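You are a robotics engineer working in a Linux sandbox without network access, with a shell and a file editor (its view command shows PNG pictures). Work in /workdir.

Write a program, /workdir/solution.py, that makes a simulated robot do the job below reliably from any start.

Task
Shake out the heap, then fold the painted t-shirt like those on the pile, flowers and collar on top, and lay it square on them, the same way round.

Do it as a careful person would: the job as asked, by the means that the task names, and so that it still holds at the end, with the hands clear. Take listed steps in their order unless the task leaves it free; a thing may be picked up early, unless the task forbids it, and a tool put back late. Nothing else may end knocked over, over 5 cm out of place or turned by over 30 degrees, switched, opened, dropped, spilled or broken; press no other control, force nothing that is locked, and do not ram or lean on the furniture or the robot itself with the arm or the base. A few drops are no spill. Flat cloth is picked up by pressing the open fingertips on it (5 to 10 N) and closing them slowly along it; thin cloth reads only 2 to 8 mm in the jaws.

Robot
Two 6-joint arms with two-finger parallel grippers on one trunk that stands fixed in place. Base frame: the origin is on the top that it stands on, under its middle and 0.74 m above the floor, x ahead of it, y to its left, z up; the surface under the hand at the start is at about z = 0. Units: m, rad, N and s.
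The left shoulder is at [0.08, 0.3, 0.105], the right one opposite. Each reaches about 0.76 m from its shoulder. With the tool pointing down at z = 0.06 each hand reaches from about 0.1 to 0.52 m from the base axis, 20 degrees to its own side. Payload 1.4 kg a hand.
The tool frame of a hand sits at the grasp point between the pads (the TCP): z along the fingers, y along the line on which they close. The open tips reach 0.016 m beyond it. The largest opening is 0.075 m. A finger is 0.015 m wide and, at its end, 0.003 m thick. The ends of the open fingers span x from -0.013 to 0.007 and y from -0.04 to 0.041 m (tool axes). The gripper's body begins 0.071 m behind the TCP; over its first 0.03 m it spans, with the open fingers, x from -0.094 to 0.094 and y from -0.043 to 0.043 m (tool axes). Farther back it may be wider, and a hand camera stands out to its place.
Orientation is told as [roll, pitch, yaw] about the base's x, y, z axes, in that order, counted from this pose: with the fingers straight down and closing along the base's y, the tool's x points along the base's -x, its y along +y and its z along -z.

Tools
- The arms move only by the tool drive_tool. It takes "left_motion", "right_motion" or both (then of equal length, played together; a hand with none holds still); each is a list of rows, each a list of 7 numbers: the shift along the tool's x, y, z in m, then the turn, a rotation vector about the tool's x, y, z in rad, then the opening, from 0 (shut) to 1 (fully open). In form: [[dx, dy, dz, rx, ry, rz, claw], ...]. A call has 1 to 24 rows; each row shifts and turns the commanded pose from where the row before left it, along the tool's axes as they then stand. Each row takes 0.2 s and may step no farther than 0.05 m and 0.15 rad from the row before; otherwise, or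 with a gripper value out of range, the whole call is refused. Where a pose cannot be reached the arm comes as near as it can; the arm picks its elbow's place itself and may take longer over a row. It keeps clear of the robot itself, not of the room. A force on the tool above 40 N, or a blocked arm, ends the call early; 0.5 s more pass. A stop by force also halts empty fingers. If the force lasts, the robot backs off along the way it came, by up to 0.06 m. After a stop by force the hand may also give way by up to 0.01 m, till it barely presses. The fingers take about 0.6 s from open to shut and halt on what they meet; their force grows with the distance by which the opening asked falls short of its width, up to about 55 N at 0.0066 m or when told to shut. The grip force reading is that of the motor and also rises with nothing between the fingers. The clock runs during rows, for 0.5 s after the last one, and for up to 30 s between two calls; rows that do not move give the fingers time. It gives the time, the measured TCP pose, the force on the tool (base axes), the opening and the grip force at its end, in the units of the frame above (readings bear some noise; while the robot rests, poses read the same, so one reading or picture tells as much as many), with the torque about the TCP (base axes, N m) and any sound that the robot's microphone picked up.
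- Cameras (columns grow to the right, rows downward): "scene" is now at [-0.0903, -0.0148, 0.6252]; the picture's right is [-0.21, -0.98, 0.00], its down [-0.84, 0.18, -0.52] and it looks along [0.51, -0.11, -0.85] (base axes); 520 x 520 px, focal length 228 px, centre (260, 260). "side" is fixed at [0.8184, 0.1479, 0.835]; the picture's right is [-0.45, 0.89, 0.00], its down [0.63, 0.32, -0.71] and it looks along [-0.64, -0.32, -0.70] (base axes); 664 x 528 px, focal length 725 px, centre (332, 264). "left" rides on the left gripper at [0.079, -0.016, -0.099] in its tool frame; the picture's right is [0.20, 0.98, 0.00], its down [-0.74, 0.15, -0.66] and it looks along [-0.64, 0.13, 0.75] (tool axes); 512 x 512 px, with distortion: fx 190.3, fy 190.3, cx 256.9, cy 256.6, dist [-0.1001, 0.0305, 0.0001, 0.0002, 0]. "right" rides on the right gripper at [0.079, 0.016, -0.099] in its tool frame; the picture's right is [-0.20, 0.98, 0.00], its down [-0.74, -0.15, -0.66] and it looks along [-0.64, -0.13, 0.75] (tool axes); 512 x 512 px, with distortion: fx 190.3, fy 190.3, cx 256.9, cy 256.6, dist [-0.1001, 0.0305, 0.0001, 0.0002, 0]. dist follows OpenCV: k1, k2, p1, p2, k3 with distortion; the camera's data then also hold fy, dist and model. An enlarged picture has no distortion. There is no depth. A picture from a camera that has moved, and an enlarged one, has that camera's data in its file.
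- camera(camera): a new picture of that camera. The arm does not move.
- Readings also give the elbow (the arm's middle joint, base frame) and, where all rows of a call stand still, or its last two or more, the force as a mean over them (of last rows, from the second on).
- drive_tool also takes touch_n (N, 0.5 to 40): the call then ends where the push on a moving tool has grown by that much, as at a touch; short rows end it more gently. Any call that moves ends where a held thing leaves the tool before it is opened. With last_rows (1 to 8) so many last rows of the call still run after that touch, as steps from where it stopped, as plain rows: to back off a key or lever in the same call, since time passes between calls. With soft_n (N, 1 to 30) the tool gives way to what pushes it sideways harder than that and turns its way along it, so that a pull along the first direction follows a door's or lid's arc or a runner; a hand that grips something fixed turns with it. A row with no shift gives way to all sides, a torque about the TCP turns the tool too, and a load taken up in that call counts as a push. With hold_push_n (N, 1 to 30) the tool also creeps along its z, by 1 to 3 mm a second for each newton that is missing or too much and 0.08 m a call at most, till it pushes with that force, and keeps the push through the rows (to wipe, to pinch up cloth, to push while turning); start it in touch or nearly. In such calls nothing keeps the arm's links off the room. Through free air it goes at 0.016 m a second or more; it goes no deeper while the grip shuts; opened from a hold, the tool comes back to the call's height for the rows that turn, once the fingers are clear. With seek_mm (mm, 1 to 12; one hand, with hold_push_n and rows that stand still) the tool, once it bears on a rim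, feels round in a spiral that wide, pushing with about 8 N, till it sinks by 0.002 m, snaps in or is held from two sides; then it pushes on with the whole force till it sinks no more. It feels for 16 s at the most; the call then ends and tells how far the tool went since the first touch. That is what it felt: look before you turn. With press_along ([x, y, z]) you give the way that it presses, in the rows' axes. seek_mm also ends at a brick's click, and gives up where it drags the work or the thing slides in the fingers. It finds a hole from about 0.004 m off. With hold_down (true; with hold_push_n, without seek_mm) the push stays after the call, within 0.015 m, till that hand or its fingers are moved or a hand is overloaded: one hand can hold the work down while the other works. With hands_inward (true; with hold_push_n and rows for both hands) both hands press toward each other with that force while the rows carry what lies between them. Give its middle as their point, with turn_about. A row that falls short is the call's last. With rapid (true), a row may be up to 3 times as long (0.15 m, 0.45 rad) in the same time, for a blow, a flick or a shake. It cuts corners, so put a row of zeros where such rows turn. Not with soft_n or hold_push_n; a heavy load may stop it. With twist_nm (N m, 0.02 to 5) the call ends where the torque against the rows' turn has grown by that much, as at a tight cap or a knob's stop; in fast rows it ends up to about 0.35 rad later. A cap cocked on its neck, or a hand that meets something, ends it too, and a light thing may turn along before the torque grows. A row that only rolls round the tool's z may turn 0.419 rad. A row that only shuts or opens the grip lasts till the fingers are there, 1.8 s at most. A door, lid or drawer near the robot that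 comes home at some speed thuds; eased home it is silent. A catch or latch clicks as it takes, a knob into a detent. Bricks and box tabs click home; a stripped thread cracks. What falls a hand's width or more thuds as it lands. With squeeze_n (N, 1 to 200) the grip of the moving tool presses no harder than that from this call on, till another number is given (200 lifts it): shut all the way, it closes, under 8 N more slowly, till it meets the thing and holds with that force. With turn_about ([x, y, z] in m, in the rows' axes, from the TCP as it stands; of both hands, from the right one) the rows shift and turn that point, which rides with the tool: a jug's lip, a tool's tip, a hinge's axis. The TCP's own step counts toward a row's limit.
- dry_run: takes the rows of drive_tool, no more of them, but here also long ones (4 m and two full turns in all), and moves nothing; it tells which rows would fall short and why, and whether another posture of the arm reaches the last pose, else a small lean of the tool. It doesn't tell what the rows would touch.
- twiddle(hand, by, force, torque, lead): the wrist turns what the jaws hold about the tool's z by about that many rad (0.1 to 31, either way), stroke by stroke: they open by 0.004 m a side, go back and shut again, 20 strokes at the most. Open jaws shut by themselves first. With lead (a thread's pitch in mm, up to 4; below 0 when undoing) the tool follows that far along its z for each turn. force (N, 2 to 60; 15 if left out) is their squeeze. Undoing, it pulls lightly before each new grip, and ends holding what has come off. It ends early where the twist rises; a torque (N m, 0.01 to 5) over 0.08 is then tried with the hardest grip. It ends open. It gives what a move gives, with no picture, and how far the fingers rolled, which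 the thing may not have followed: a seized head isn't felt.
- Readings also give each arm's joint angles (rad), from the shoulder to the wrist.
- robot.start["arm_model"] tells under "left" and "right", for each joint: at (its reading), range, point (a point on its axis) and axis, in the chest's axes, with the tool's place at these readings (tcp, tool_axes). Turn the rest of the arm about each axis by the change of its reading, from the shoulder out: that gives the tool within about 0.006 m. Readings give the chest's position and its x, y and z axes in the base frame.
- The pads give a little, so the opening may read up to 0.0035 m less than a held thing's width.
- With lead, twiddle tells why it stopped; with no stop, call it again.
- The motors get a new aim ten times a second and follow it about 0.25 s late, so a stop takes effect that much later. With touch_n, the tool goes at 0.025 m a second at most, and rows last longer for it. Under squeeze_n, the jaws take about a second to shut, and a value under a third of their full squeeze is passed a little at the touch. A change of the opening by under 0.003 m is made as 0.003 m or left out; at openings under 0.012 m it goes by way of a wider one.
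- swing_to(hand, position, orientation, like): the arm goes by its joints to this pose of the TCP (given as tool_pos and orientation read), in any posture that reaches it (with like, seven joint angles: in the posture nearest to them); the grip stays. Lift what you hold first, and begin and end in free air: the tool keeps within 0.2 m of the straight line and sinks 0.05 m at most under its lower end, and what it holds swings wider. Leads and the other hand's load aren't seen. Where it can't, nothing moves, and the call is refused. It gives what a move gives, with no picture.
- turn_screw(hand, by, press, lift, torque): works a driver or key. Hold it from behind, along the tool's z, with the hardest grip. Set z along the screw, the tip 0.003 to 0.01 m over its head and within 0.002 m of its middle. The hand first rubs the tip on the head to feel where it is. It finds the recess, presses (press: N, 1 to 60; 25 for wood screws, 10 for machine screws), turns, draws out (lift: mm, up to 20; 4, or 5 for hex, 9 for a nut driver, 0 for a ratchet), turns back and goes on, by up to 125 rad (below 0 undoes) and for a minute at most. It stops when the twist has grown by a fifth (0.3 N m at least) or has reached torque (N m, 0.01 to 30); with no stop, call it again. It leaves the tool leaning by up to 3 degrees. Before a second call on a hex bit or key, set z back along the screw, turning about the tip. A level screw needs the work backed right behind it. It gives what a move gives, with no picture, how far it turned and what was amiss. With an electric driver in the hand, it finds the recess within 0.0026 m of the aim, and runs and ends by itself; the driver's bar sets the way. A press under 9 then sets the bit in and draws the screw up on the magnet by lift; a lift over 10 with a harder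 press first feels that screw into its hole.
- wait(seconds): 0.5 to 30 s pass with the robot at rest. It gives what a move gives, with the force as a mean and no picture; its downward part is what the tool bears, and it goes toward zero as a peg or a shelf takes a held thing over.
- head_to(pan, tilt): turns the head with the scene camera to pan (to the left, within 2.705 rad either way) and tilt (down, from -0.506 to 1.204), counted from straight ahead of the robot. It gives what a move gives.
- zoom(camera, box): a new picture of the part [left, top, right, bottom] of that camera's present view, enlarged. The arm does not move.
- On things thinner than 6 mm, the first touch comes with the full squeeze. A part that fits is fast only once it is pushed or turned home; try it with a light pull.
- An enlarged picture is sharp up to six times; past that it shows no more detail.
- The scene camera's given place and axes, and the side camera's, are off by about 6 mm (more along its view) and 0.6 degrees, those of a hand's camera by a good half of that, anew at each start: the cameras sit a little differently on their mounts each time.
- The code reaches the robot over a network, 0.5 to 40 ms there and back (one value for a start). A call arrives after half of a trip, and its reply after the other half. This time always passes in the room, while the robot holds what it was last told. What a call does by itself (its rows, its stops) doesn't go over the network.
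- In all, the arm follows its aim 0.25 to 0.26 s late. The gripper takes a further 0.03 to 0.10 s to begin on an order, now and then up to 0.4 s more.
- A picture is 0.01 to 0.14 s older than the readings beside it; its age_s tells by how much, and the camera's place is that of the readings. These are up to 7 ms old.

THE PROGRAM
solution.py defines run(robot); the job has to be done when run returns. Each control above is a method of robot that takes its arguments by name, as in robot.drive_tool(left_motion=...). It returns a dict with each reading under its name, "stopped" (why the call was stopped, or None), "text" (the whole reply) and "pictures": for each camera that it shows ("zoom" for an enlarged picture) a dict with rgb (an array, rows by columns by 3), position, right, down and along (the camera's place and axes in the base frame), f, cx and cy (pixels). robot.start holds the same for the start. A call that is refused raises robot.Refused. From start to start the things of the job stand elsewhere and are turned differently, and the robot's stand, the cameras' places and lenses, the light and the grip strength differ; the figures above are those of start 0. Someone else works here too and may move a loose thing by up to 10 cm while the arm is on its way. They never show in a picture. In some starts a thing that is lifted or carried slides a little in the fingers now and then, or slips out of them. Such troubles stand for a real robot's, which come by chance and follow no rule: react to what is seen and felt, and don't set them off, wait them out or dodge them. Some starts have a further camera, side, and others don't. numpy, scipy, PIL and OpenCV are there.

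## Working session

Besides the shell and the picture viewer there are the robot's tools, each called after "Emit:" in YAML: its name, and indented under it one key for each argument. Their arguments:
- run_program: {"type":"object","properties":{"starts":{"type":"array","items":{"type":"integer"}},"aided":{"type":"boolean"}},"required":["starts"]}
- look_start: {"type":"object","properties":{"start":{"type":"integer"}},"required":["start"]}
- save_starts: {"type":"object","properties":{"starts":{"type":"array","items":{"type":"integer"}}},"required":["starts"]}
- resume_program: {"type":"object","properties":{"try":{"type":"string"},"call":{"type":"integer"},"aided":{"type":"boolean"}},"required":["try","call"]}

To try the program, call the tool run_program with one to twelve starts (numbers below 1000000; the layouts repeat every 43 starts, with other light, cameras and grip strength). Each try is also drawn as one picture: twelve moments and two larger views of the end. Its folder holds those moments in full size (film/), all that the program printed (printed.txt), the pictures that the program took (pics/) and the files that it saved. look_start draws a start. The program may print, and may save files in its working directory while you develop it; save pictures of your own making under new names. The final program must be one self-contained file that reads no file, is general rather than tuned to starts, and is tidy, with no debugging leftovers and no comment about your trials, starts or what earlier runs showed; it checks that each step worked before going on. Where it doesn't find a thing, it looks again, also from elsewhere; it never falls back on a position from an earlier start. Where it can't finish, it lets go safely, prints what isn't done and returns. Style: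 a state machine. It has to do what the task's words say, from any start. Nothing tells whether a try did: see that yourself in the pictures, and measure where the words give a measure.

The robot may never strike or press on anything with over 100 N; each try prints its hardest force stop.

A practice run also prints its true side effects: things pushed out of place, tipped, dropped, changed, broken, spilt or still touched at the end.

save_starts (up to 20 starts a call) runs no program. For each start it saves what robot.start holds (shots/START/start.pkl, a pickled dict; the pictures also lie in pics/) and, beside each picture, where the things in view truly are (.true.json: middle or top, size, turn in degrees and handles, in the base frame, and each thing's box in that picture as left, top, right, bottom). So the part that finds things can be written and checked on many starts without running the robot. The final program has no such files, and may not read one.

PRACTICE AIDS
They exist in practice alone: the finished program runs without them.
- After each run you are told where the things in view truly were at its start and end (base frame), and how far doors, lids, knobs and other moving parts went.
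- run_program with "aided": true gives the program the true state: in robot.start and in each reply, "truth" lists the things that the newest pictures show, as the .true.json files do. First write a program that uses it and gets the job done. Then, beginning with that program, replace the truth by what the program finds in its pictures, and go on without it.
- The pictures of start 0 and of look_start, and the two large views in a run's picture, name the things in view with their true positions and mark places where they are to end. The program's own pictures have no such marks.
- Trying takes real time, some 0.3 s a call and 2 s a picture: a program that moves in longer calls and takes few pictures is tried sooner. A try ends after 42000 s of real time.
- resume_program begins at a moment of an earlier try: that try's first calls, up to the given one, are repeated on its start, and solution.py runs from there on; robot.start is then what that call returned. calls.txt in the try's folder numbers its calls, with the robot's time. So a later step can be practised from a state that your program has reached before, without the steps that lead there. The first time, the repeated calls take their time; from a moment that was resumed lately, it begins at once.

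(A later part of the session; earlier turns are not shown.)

View /workdir/dev/m.png

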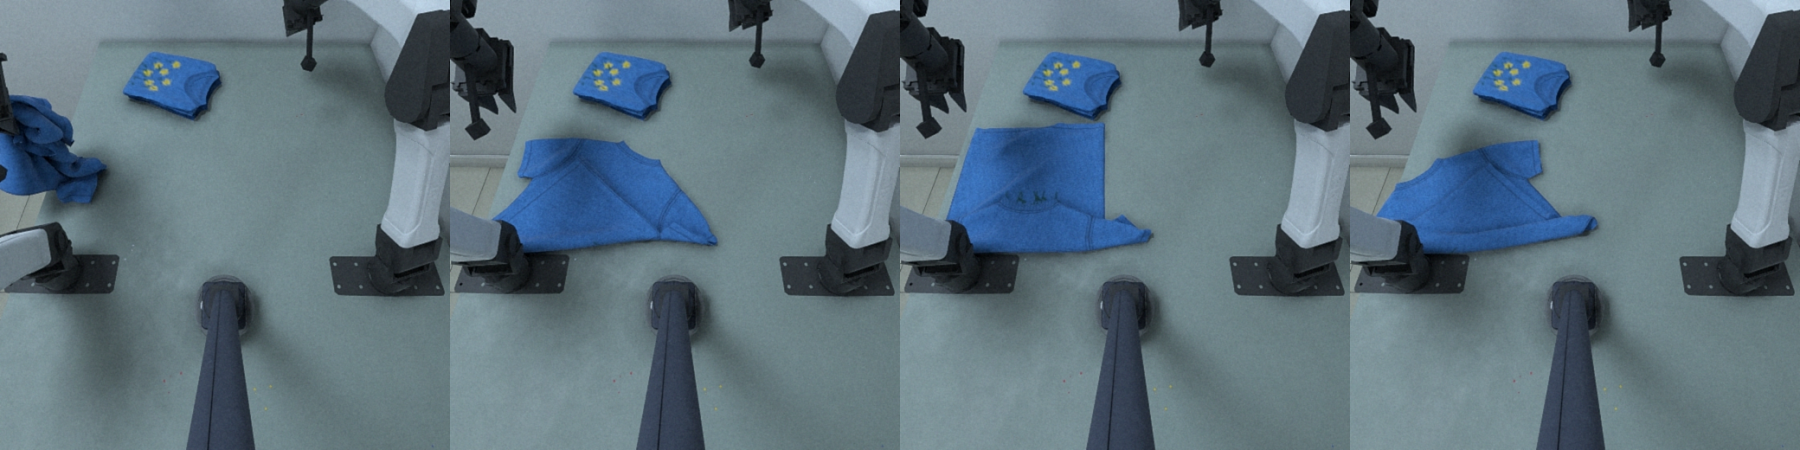

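```bash
cd /workdir/dev; wc -l p?.py; cat final.sh mk.sh; cat p5.py
```

```text
   257 p1.py
   496 p2.py
   401 p3.py
   448 p4.py
   399 p5.py
  2001 total
#!/bin/bash
cd /workdir/dev; (cat p[0-9].py; printf '\n\ndef run(robot):\n    Job(robot).run()\n') > ../solution.py; python3 -m py_compile ../solution.py && echo clean build
#!/bin/bash
cd /workdir/dev; cat p[0-9].py hook.py "$@" > ../solution.py; python3 -m py_compile ../solution.py && echo built


# ----------------------------------------------------------------- the job

class Job(Bench):
    """The state machine: each state is a method that gives the next one."""
    MOST_STEPS, MOST_SECONDS = 300, 39000
    WIDTH = 0.19
    SLEEVE = (0.2, -0.045)
    # The outline of the shirt once it is laid down by a corner of its hem (y below 0) and the cuff across from that.
    DIAGONAL = np.array([(0.02, 0.25), (0.02, 0.08), (0.02, -0.08), (0.02, -0.25), (0.11, -0.2), (0.21, -0.14), (0.3, -0.125),
                         (0.29, 0.0), (0.26, 0.09), (0.19, 0.17), (0.11, 0.22), (0.16, 0.08), (0.16, -0.07)])
    # Out, down and back over the fold: distance ahead and height of the shoulder and of the hem's corner, and their span.
    FLING = np.array([(0.12, 0.455, 0.12, 0.385, 0.394), (0.285, 0.43, 0.235, 0.38, 0.392), (0.265, 0.35, 0.22, 0.33, 0.395),
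                      (0.08, 0.194, 0.07, 0.19, 0.4), (-0.03, 0.107, -0.035, 0.11, 0.395), (-0.105, 0.044, -0.11, 0.045, 0.38),
                      (-0.075, 0.049, -0.08, 0.05, 0.375), (-0.04, 0.02, -0.045, 0.02, 0.375)])

    def __init__(self, robot):
        super().__init__(robot)
        self.folds, self.collar, self.holds = 0, None, {}
        self.tried, self.known = [], False
        self.failed, self.undone = [], "the shirt is not folded"
        self.began, self.steps = time.monotonic(), 0

    @property
    def spent(self):
        """The share of the steps or of the time that is used up."""
        return max(self.steps / self.MOST_STEPS, (time.monotonic() - self.began) / self.MOST_SECONDS)

    def run(self):
        """Go from state to state till the shirt lies neatly on the pile, or trying on makes no sense."""
        state = self.survey
        while state and self.spent < 1:
            self.steps += 1
            try:
                state = state()
            except Exception as trouble:
                print(f"{state.__name__}: {trouble}")
                self.failed.append(state)
                state = self.recover if self.failed.count(state) < 8 else None
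        if self.undone:
            for last_step in (self.put_down, self.arms.park):
                with suppress(Setback, self.arms.robot.Refused):
                    last_step()
            print("Not done:", self.undone)

    def rest_clear_of(self, points):
        for hand in HANDS:
            self.arms.find_rest(hand, self.eye, points)
        self.arms.park()

    def survey(self):
        """Take the arms out of the way, find the errors of arms and camera, and find the pile."""
        cloth = np.zeros(self.grid.shape, bool)
        for _ in range(3):
            cloth |= self.eye.view().cloth & (self.room.inside(self.grid.xy) > 0)
            self.rest_clear_of(at(self.grid.xy[morph(cloth, cv2.MORPH_DILATE, 12)][::150], 0.02))
        calibrate(self.arms, self.eye)
        self.pile = self.room.pile = Pile(self.eye, self.eye.view())
        self.rest_clear_of(self.pile.points())
        self.gauge = Gauge(self.eye, self.pile)
        return self.judge

    def recover(self):
        """Let go after a setback; a shirt that cannot be taken from the table may lie on the pile."""
        self.put_down()
        if not self.gauge:
            return self.search
        return self.inspect if self.failed[-1] == self.take_off or self.failed[-2:] == [self.take_corner] * 2 else self.judge

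    def search(self):
        """Turn the head and move the arms, to see the table from elsewhere."""
        self.failed.append(self.search)
        count = self.failed.count(self.search)
        if count > 4:
            return None
        self.eye.face(0.15 * count * (-1) ** count)
        hiding = [self.eye.onto_table(self.arms.balls(hand)[7:]) for hand in HANDS]
        self.rest_clear_of(np.vstack([at(np.vstack(hiding), 0), *([self.pile.points()] if self.pile else [])]))
        return self.judge if self.gauge else self.survey

    def judge(self):
        """Look how the shirt lies and choose what to do with it; the last fold begun may or may not have been made."""
        self.arms.park()
        try:
            self.sight = sight = self.look()
        except Setback:
            return self.search if self.inspect in self.failed else self.inspect
        area = self.grid.area(sight.mask)
        if self.pile.covered and area < 0.025 and self.inspect not in self.failed:
            return self.inspect
        self.lie = lie = Lie(sight)
        self.known = self.folds < 2 and lie.misfit < (0.01 if area > 0.085 else 0.0075)
        if self.folds >= 2:
            self.box = (Box, Packet)[self.folds - 2](self.eye.at_height(sight.rim, 0.011 * (self.folds - 1)), self.collar)
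            self.collar = self.box.collar
        choices = ((self.stack, self.folds == 3 and self.box.fits()),
                   (self.fold_half, self.folds == 2 and self.box.fits()),
                   (self.fold_side, self.folds in (1, 2) and lie.misfit < 0.0045 and lie.side_fold() is not None),
                   (self.spread, self.known))
        return self.first_of(*(state for state, fits in choices if fits), *[self.rehang] * int(self.known))

    def first_of(self, *states):
        """The first of the states that has not failed too often; else the shirt is shaken out anew."""
        return next((state for state in states if self.failed.count(state) < 3), self.take_corner)

    @property
    def hem_hand(self):
        """The hand on whose side the hem must lie for the folded shirt to face as those on the pile do."""
        return "right" if self.pile.axes[1, 1] < 0 else "left"

    @property
    def deeper(self):
        """How much farther from its edge the cloth is pinched after failures."""
        return 0.006 * min(len(self.failed), 2)

    def laid(self, folds=0):
        self.release(*HANDS)
        self.folds, self.failed = folds, []
        return self.judge

    # Shaking out: the lowest point of hanging cloth is one of its corners.

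    def pinch_corner(self, corners, hand):
        """Pinch the first of the corners that the hand can take, if any; a corner is a point and the way inward from it."""
        for point, inward in corners:
            choices = self.grips({hand: (point, across(inward))})
            grips, cost = min(choices, key=lambda choice: choice[1] + choice[0][hand].axes[:2, 0] @ inward)
            if cost < 5:
                self.tried.append(point[:2])
                self.holds[hand] = grips[hand].axes, inward
                self.pinch(grips)
                return True
        return False

    def take_first(self, *rounds):
        """Pinch a corner in the first round of corners and hands that allows it, with the hand that can best lay the shirt out."""
        self.folds, plans = 0, {hand: self.plan_trail(hand) for hand in HANDS}
        for corners, hands in rounds:
            for hand in sorted(hands, key=lambda hand: plans[hand][2] + self.room.hemmed_in[hand]):
                if self.pinch_corner(corners, hand):
                    self.trail = hand, *plans[hand][:2]
                    return self.shake_out
        raise Setback("no corner of the shirt is in reach")

    def take_corner(self):
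        """Pinch a corner of the shirt on the table: a far and sharp one, a new one, and if it can be told one that suits the hand."""
        sight, lie = self.sight, self.lie

        def rank(corner):
            new = min([0.25] + [norm(corner[0] - old) for old in self.tried[-3:]])
            return 2 * corner[2] - norm(corner[0] - sight.middle) - 2 * new + (new < 0.08)

        def free(name):
            spots = [spot for spot in np.array(lie.SPOTS[name]) * [[1, 1], [-1, 1]] if self.known and self.take_corner not in self.failed and lie.lies_free(spot)]
            return [corner for corner in corners if any(norm(lie.placed(lie.fit, spot[None])[0] - corner[0][:2]) < 0.06 for spot in spots)]

        corners = [(at(self.eye.at_height(point, 0.015) + (0.025 + self.deeper) * inward, 0), inward) for point, inward, _ in sorted(sight.corners, key=rank)]
        return self.take_first((free("hem"), [self.hem_hand]), (free("cuff"), [OTHER[self.hem_hand]]), (free("hem") + corners, HANDS),
                               ([(at(sight.middle, 0), heading(0.0))], HANDS))

    def take_off(self):
        """Pinch the shirt that lies amiss on the pile."""
        print("Beginning again:", self.undone)
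        corners = sorted(self.verdict.holds(), key=lambda corner: sum(norm(corner[0][:2] - old) < 0.03 for old in self.tried[-3:]))
        return self.take_first((corners, HANDS))

    def plan_trail(self, hand):
        """A way for one hand to lay the hanging shirt's tail where the other can pinch it; its site and cost."""
        way = np.linspace([0.08, 0.0, 0.53], [-0.37, 0.0, 0.2], 4)
        tail = np.array([[0.0, 0.0, 0.0], [-0.1, 0.07, 0.0], [-0.1, -0.07, 0.0], [-0.2, 0.06, 0.0], [-0.2, -0.06, 0.0], [-0.28, 0.0, 0.0]])
        site, cost = self.site({hand: way}, tail, np.arange(-50, 51, 10) - 90 * SIDE[hand], {OTHER[hand]: tail[:3]})
        return {hand: site(way)}, site, cost

    def shake_out(self):
        """Hang the shirt from one hand, shake it, lay its tail on the table and pinch that with the other."""
        hand, ways, site = self.trail
        self.undone = "the shirt is not folded"
        self.hoist(ways)
        self.shake(at(-heading(site.angle), 0), 3)
        self.arms.move(*self.along(ways, 0.07)[1:])
        self.check_hold()
        corners = sorted((corner for corner in self.look().corners if norm(corner[0] - site.origin) < 0.3),
                         key=lambda corner: 0.1 * corner[2] - corner[0] @ heading(site.angle))
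        if not self.pinch_corner([(at(point + 0.02 * inward, 0), inward) for point, inward, _ in corners[:2]], OTHER[hand]):
            raise Setback("the shirt's tail is out of reach")
        return self.lay_across

    def rehang(self):
        """Take a corner of the hem in the hand that is to hold it, and the cuff across from it in the other."""
        for side in (1, -1):
            spots = {self.hem_hand: self.spot("hem", -side), OTHER[self.hem_hand]: self.spot("cuff", side)}
            if all(spots.values()):
                grips, cost = self.grips(spots)[0]
                if cost < 5:
                    self.folds, self.holds = 0, {hand: (grips[hand].axes, -across(spots[hand][1])) for hand in HANDS}
                    self.pinch(grips)
                    return self.lay_across
        return self.take_corner

    def go_slung(self, ways):
        """Take the cloth that both hands hold to the first points of the ways; gives the goals along them."""
        goals, _ = self.arms.attitudes(*self.slung({hand: self.arms.aim(hand) for hand in HANDS}, self.holds, ways))
        self.arms.move(*through(goals[:3], 0.07))
        self.check_hold()
        return goals[2:]

    def lay_across(self):
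        """Hang the shirt taut between both hands, shake it and lay it down."""
        def level(span):
            return {hand: np.array([[0.0, SIDE[hand] * span / 2, 0.14]]) for hand in HANDS}

        site, _ = self.site(level(0.5), [(x, y, 0) for x in (-0.08, 0.08) for y in (-0.2, 0, 0.2)], np.arange(-40, 41, 10), {})
        span = float(np.clip(norm(self.arms.pose("left")[0] - self.arms.pose("right")[0]), 0.3, 0.42))
        span += self.tauten(self.go_slung(site.ways(level(span)))[0], 0.5, 0.06)
        height = np.interp(span, [0.35, 0.47], [0.47, 0.35])
        hem_hand = self.hem_hand
        ways = {hand: np.linspace([height - 0.02, SIDE[hand] * span / 2, height], [0.0, SIDE[hand] * span / 2, 0.04 + 0.03 * (hand != hem_hand)], 4)
                for hand in HANDS}
        later = {hem_hand: ways[hem_hand][-1] * [0, 1, 0] - [[0, 0, 0], [0.02, 0, 0]], OTHER[hem_hand]: np.array([[0.28, 0.0, 0.0]])}
        site, _ = self.site(ways, at(self.DIAGONAL * [1, -SIDE[hem_hand]], 0), np.arange(-80, 81, 4), later)
        goals = self.go_slung(site.ways(ways))
        self.shake(at(-heading(site.angle), 0), 2)
        self.arms.move(*through(goals[1:], 0.06))
        self.check_hold()
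        self.tried = [point[:2] for point, _, _ in goals[-1].values()]
        return self.laid()

    # Spreading and folding

    def spot(self, name, side):
        """Where and how to pinch a point of the pattern, or None if it does not lie free."""
        lie, sight = self.lie, self.sight
        own = np.array(lie.SPOTS[name]) * [side, 1]
        if not lie.lies_free(own):
            return None
        point, inner = lie.placed(lie.fit, np.array([own, own + 0.01 * np.array(lie.INWARD[name]) * [side, 1]]))
        if name == "shoulder":
            inward = unit(inner - point)
            return at(sight.rim[norm(sight.rim - point).argmin()] + (0.016 + self.deeper) * inward, 0), across(inward)
        tip, inward, _ = min(sight.corners, key=lambda corner: norm(corner[0] - point))
        return (at(tip + (0.02 + self.deeper) * inward, 0), across(inward)) if norm(tip - point) < 0.05 else None

    def spread(self):
        """Hang the shirt by one side and fling it down; if it comes to lie on its face, fold that side over too."""
        lie, hem_hand, options = self.lie, self.hem_hand, []
        for side in (1, -1):
            spots = self.spot("hem", side), self.spot("shoulder", side)
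            if not all(spots):
                continue
            inward = np.diff(lie.placed(lie.fit, np.array([[0.08 * side, -0.1], [0.07 * side, -0.1]])), axis=0)[0]
            doubled = lie.turned_over(np.array([0.24 * side, -0.1])) != lie.turned_over(np.array([0.08 * side, -0.1]))
            choices = self.grips({hem_hand: spots[0], OTHER[hem_hand]: spots[1]})
            grips, cost = choices[0]
            edge = unit((grips["left"].point - grips["right"].point)[:2])
            flips = across(inward) @ edge < 0 and not doubled
            if cost < 6:
                options.append((0.3 * cost - 1.5 * flips + doubled, choices, edge, flips))
        if not options:
            return self.first_of(self.rehang)
        _, choices, edge, flips = min(options, key=lambda option: option[0])
        ways, site = self.plan_spread(hem_hand)
        _, grips, goals = self.best_course(choices, lambda grips: self.slung(
            {hand: (point + 0.025 * UP, axes) for hand, (point, axes) in grips.items()},
            {hand: (grip.axes, -SIDE[hand] * edge) for hand, grip in grips.items()}, ways))
        self.folds = 0
        self.pinch(grips)
        self.arms.move(*through(goals[:2], 0.07))
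        goals, extra = goals[2:], self.tauten(goals[2], 0.42, 0.02)
        self.shake(at(heading(site.angle), 0), 1)
        chest = np.mgrid[-0.08:0.08:0.008, -0.08:0.08:0.008].reshape(2, -1).T
        hem, top = ways[hem_hand][0], ways[OTHER[hem_hand]][0]
        folding = flips and self.eye.sees_flowers(top + (chest[:, :1] + 0.11) * unit(hem - top) + (chest[:, 1:] - 0.15) * UP)
        courses = [self.widened(goals, share * extra) for share in (1, 0.5, 0)]
        self.arms.move_best([*through(each[1:-3], 0.13), *through(each[-3:-2], 0.06)] for each in courses)
        if folding:
            self.arms.move_best(through(each[-2:]) for each in courses)
        self.check_hold()
        return self.laid(int(folding))

    def plan_spread(self, hem_hand):
        """The hands' ways out, down and back over the fold, at a site that also suits the later folds."""
        top = -SIDE[hem_hand]
        top_x, top_z, hem_x, hem_z, span = self.FLING.T
        ways = {hem_hand: np.c_[hem_x, (-0.014 - span / 2) * top, hem_z], OTHER[hem_hand]: np.c_[top_x, (span / 2 - 0.014) * top, top_z]}
        cloth = np.array([(-0.1, 0.2), (-0.1, 0), (-0.1, -0.215), (0.03, -0.215), (0.16, -0.215), (0.16, -0.14), (0.16, -0.07),
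                          (0.16, 0.0), (0.2, 0.04), (0.24, 0.11), (0.15, 0.18), (0.03, 0.215), (-0.08, -0.29), (0.08, -0.29)]) * [1, top]
        ends = [[0.0, 0.21 * top, 0.0], [0.0, -0.245 * top, 0.0]]
        later = {hem_hand: np.array([[0.14, -0.175 * top, 0], *ends]), OTHER[hem_hand]: np.array([[0.195, 0.14 * top, 0], *ends])}

        haul = Haul(self)

        def trouble(site):
            def pinching(x, y, closing, slack):
                spots = [(site([side * x, y * top, 0]), spun(np.array([side * closing, top]), site.angle)) for side in (1, -1)]
                return np.minimum(*[self.rough_costs(each, slack) for each in self.either_way(*spots)])

            folded = at(site([0.0, -0.155 * top, 0.0]), site.angle + np.pi * (top > 0))
            return 0.5 * (pinching(0.065, 0.18, 0.0, 0.9) + pinching(0.066, -0.265, 0.0, 3.0) + pinching(0.07, -0.055, 0.0, 0.9) + haul.trouble(folded))

        site, _ = self.site(ways, at(cloth, 0), np.arange(-60, 91, 5), later, trouble)
        return site.ways(ways), site

    def within(self, point, height, inset=0.021, spread=0.0):
        """The nearest place at which fingertips, spread to both sides, stand so far within the shirt, whose edge lies at a height."""
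        depth = self.grid.depth(self.grid.fill(self.eye.at_height(self.sight.rim, height)))
        depth = np.min([depth, self.room.inside(self.grid.xy) - 0.014, self.pile.distance(self.grid.xy) - 0.012], 0)
        places = self.grid.xy[depth >= inset]
        places = places[self.grid.sample(depth, [places + spread, places - spread]).min(0) >= inset]
        return at(places[norm(places - point[:2]).argmin()], 0)

    def fold_side(self):
        """Fold the second side over by its hem and its sleeve, a little farther at the hem, which is to lie hidden."""
        lie = self.lie
        side, outward = -lie.side_fold(), -heading(lie.fit[3])
        shirt, self.collar = Site(lie.fit[:2], lie.fit[2]), side * across(outward)
        line = 0.75 * self.WIDTH + (outward @ lie.unfolded(np.array([0.0, -0.1])) - lie.fit[4]) / 2
        hem, sleeve = (self.within(shirt([x * side, y, 0]), 0.003) for x, y in ((0.25, -0.455), self.SLEEVE))

        def target(point):
            along = (point - (hem + sleeve) / 2)[:2] @ self.collar
            return point + at(2 * (line - 0.009 + 0.04 * along - point[:2] @ outward) * outward + 0.04 * along * self.collar, 0)

        self.folds = 2
        self.fold(self.grips(*self.either_way((hem, outward), (sleeve, outward)), slack=0.9), target, 0.036)
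        return self.judge

    def fold_half(self):
        """Fold the collar down over the hem by the shoulders, with the flaps that lie on them.

        Cloth beyond the fingers would stay curled back, so they pinch as near the corners as both their tips allow.
        The fold comes out squarest with the near shoulder in the hand toward whose side it goes.
        """
        box, frame = self.box, self.box.frame
        level, line = box.length - 0.04 - self.deeper, box.length - 0.027 - self.pile.size[1]

        def cornered(grip):
            edge = frame([np.sign(frame.own(grip.point)[0]) * box.width, level, 0])
            return Grip(self.within(edge, 0.012, 0.009 + self.deeper / 2, self.JAW / 2 * grip.axes[:2, 1]), grip.axes)

        def skewing(grips):
            return grips[self.hem_hand].point[0] > grips[OTHER[self.hem_hand]].point[0]

        def target(point):
            x, y = frame.own(point)
            return frame([1.06 * x, 2 * line - y, 0.01])

        spots = [(self.within(frame([side * box.width, level, 0]), 0.012), spun(self.collar, np.array(0.25 * side))) for side in (-1, 1)]
        choices = self.grips(*self.either_way(*spots), slack=0.9)
        self.fold([({hand: cornered(grip) for hand, grip in grips.items()}, cost + 4 * skewing(grips)) for grips, cost in choices], target, 0.055, 0.9)
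        self.folds, self.collar = 3, -self.collar
        return self.judge

    def stack(self):
        """Draw the folded shirt by the ends of its fold onto the pile, or first to where the hands can change sides.

        The hands lean a little, so that the lower layers do not slip away under their outer fingers.
        """
        box, haul, length = self.box, Haul(self), self.pile.size[1] / 2
        frame = Site(box.frame([0, length - box.length, 0])[:2], box.frame.angle)
        scoop = Rotation.from_rotvec(-0.06 * at(across(self.collar), 0)).as_matrix()

        def scooping(side):
            spots = {hand: (frame([side * SIDE[hand] * (box.width - 0.022), 0.019 + self.deeper / 2 - length, 0]), -self.collar) for hand in HANDS}
            return [({hand: Grip(point, scoop @ axes) for hand, (point, axes) in grips.items()}, cost) for grips, cost in self.grips(spots, slack=0.8)]

        def course(grips):
            ways, poses, heights = {}, route.poses, route.heights
            for hand, grip in grips.items():
                held = at(frame.own(self.anchor(grip, self.collar)), 0) * [1.04, 1, 1] - [0, 0.024, 0]
                ways[hand] = np.vstack([at(grip.point, heights[0]), self.pile.over(haul.tips(hand, at(Site(poses[1:, :2], poses[1:, 2])(held), heights[1:])))])
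            return ways, {hand: turn(2, poses[:, 2] - poses[0, 2]) @ grip.axes for hand, grip in grips.items()}

        plans, choices = [], {side: scooping(side) for side in (1, -1)}
        for route in haul.routes(np.r_[frame.origin, frame.angle], {side: each[0][1] for side, each in choices.items()}):
            if any(plan[0] < route.cost + 3 for plan in plans):
                break
            with suppress(Setback):
                cost, grips, goals = self.best_course(choices[route.side], course)
                plans.append((route.cost + cost / 2, route, grips, goals))
        if not plans:
            raise Setback("there is no way onto the pile")
        _, route, grips, goals = min(plans, key=lambda plan: plan[0])
        self.pinch(grips, 0.001 if self.failed.count(self.stack) > 1 else 0.003)
        for move, part in ((self.arms.move, goals[:-3]), (self.arms.move_true, goals[-3:-2]), (self.arms.move_true, goals[-2:])):
            if part:
                self.check_hold()
                move(*through(part))
        self.collar = across(heading(route.poses[-1, 2]))
        self.release(*HANDS)
        return self.inspect if route.ends_on_pile else self.judge

    def inspect(self):
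        """Measure the shirt on the pile, at first with a margin for the gauge's error; unless it lies neatly, begin again while there is time."""
        self.arms.park()
        self.verdict = Verdict(self.pile, *self.gauge.measure())
        flaws = self.verdict.flaws(np.interp(self.spent, [0.2, 0.7], [1.03, 1.25]))
        self.undone = flaws and "the shirt is on the pile, but " + ", ".join(flaws)
        return self.take_off if flaws and self.spent < 0.7 else None
```

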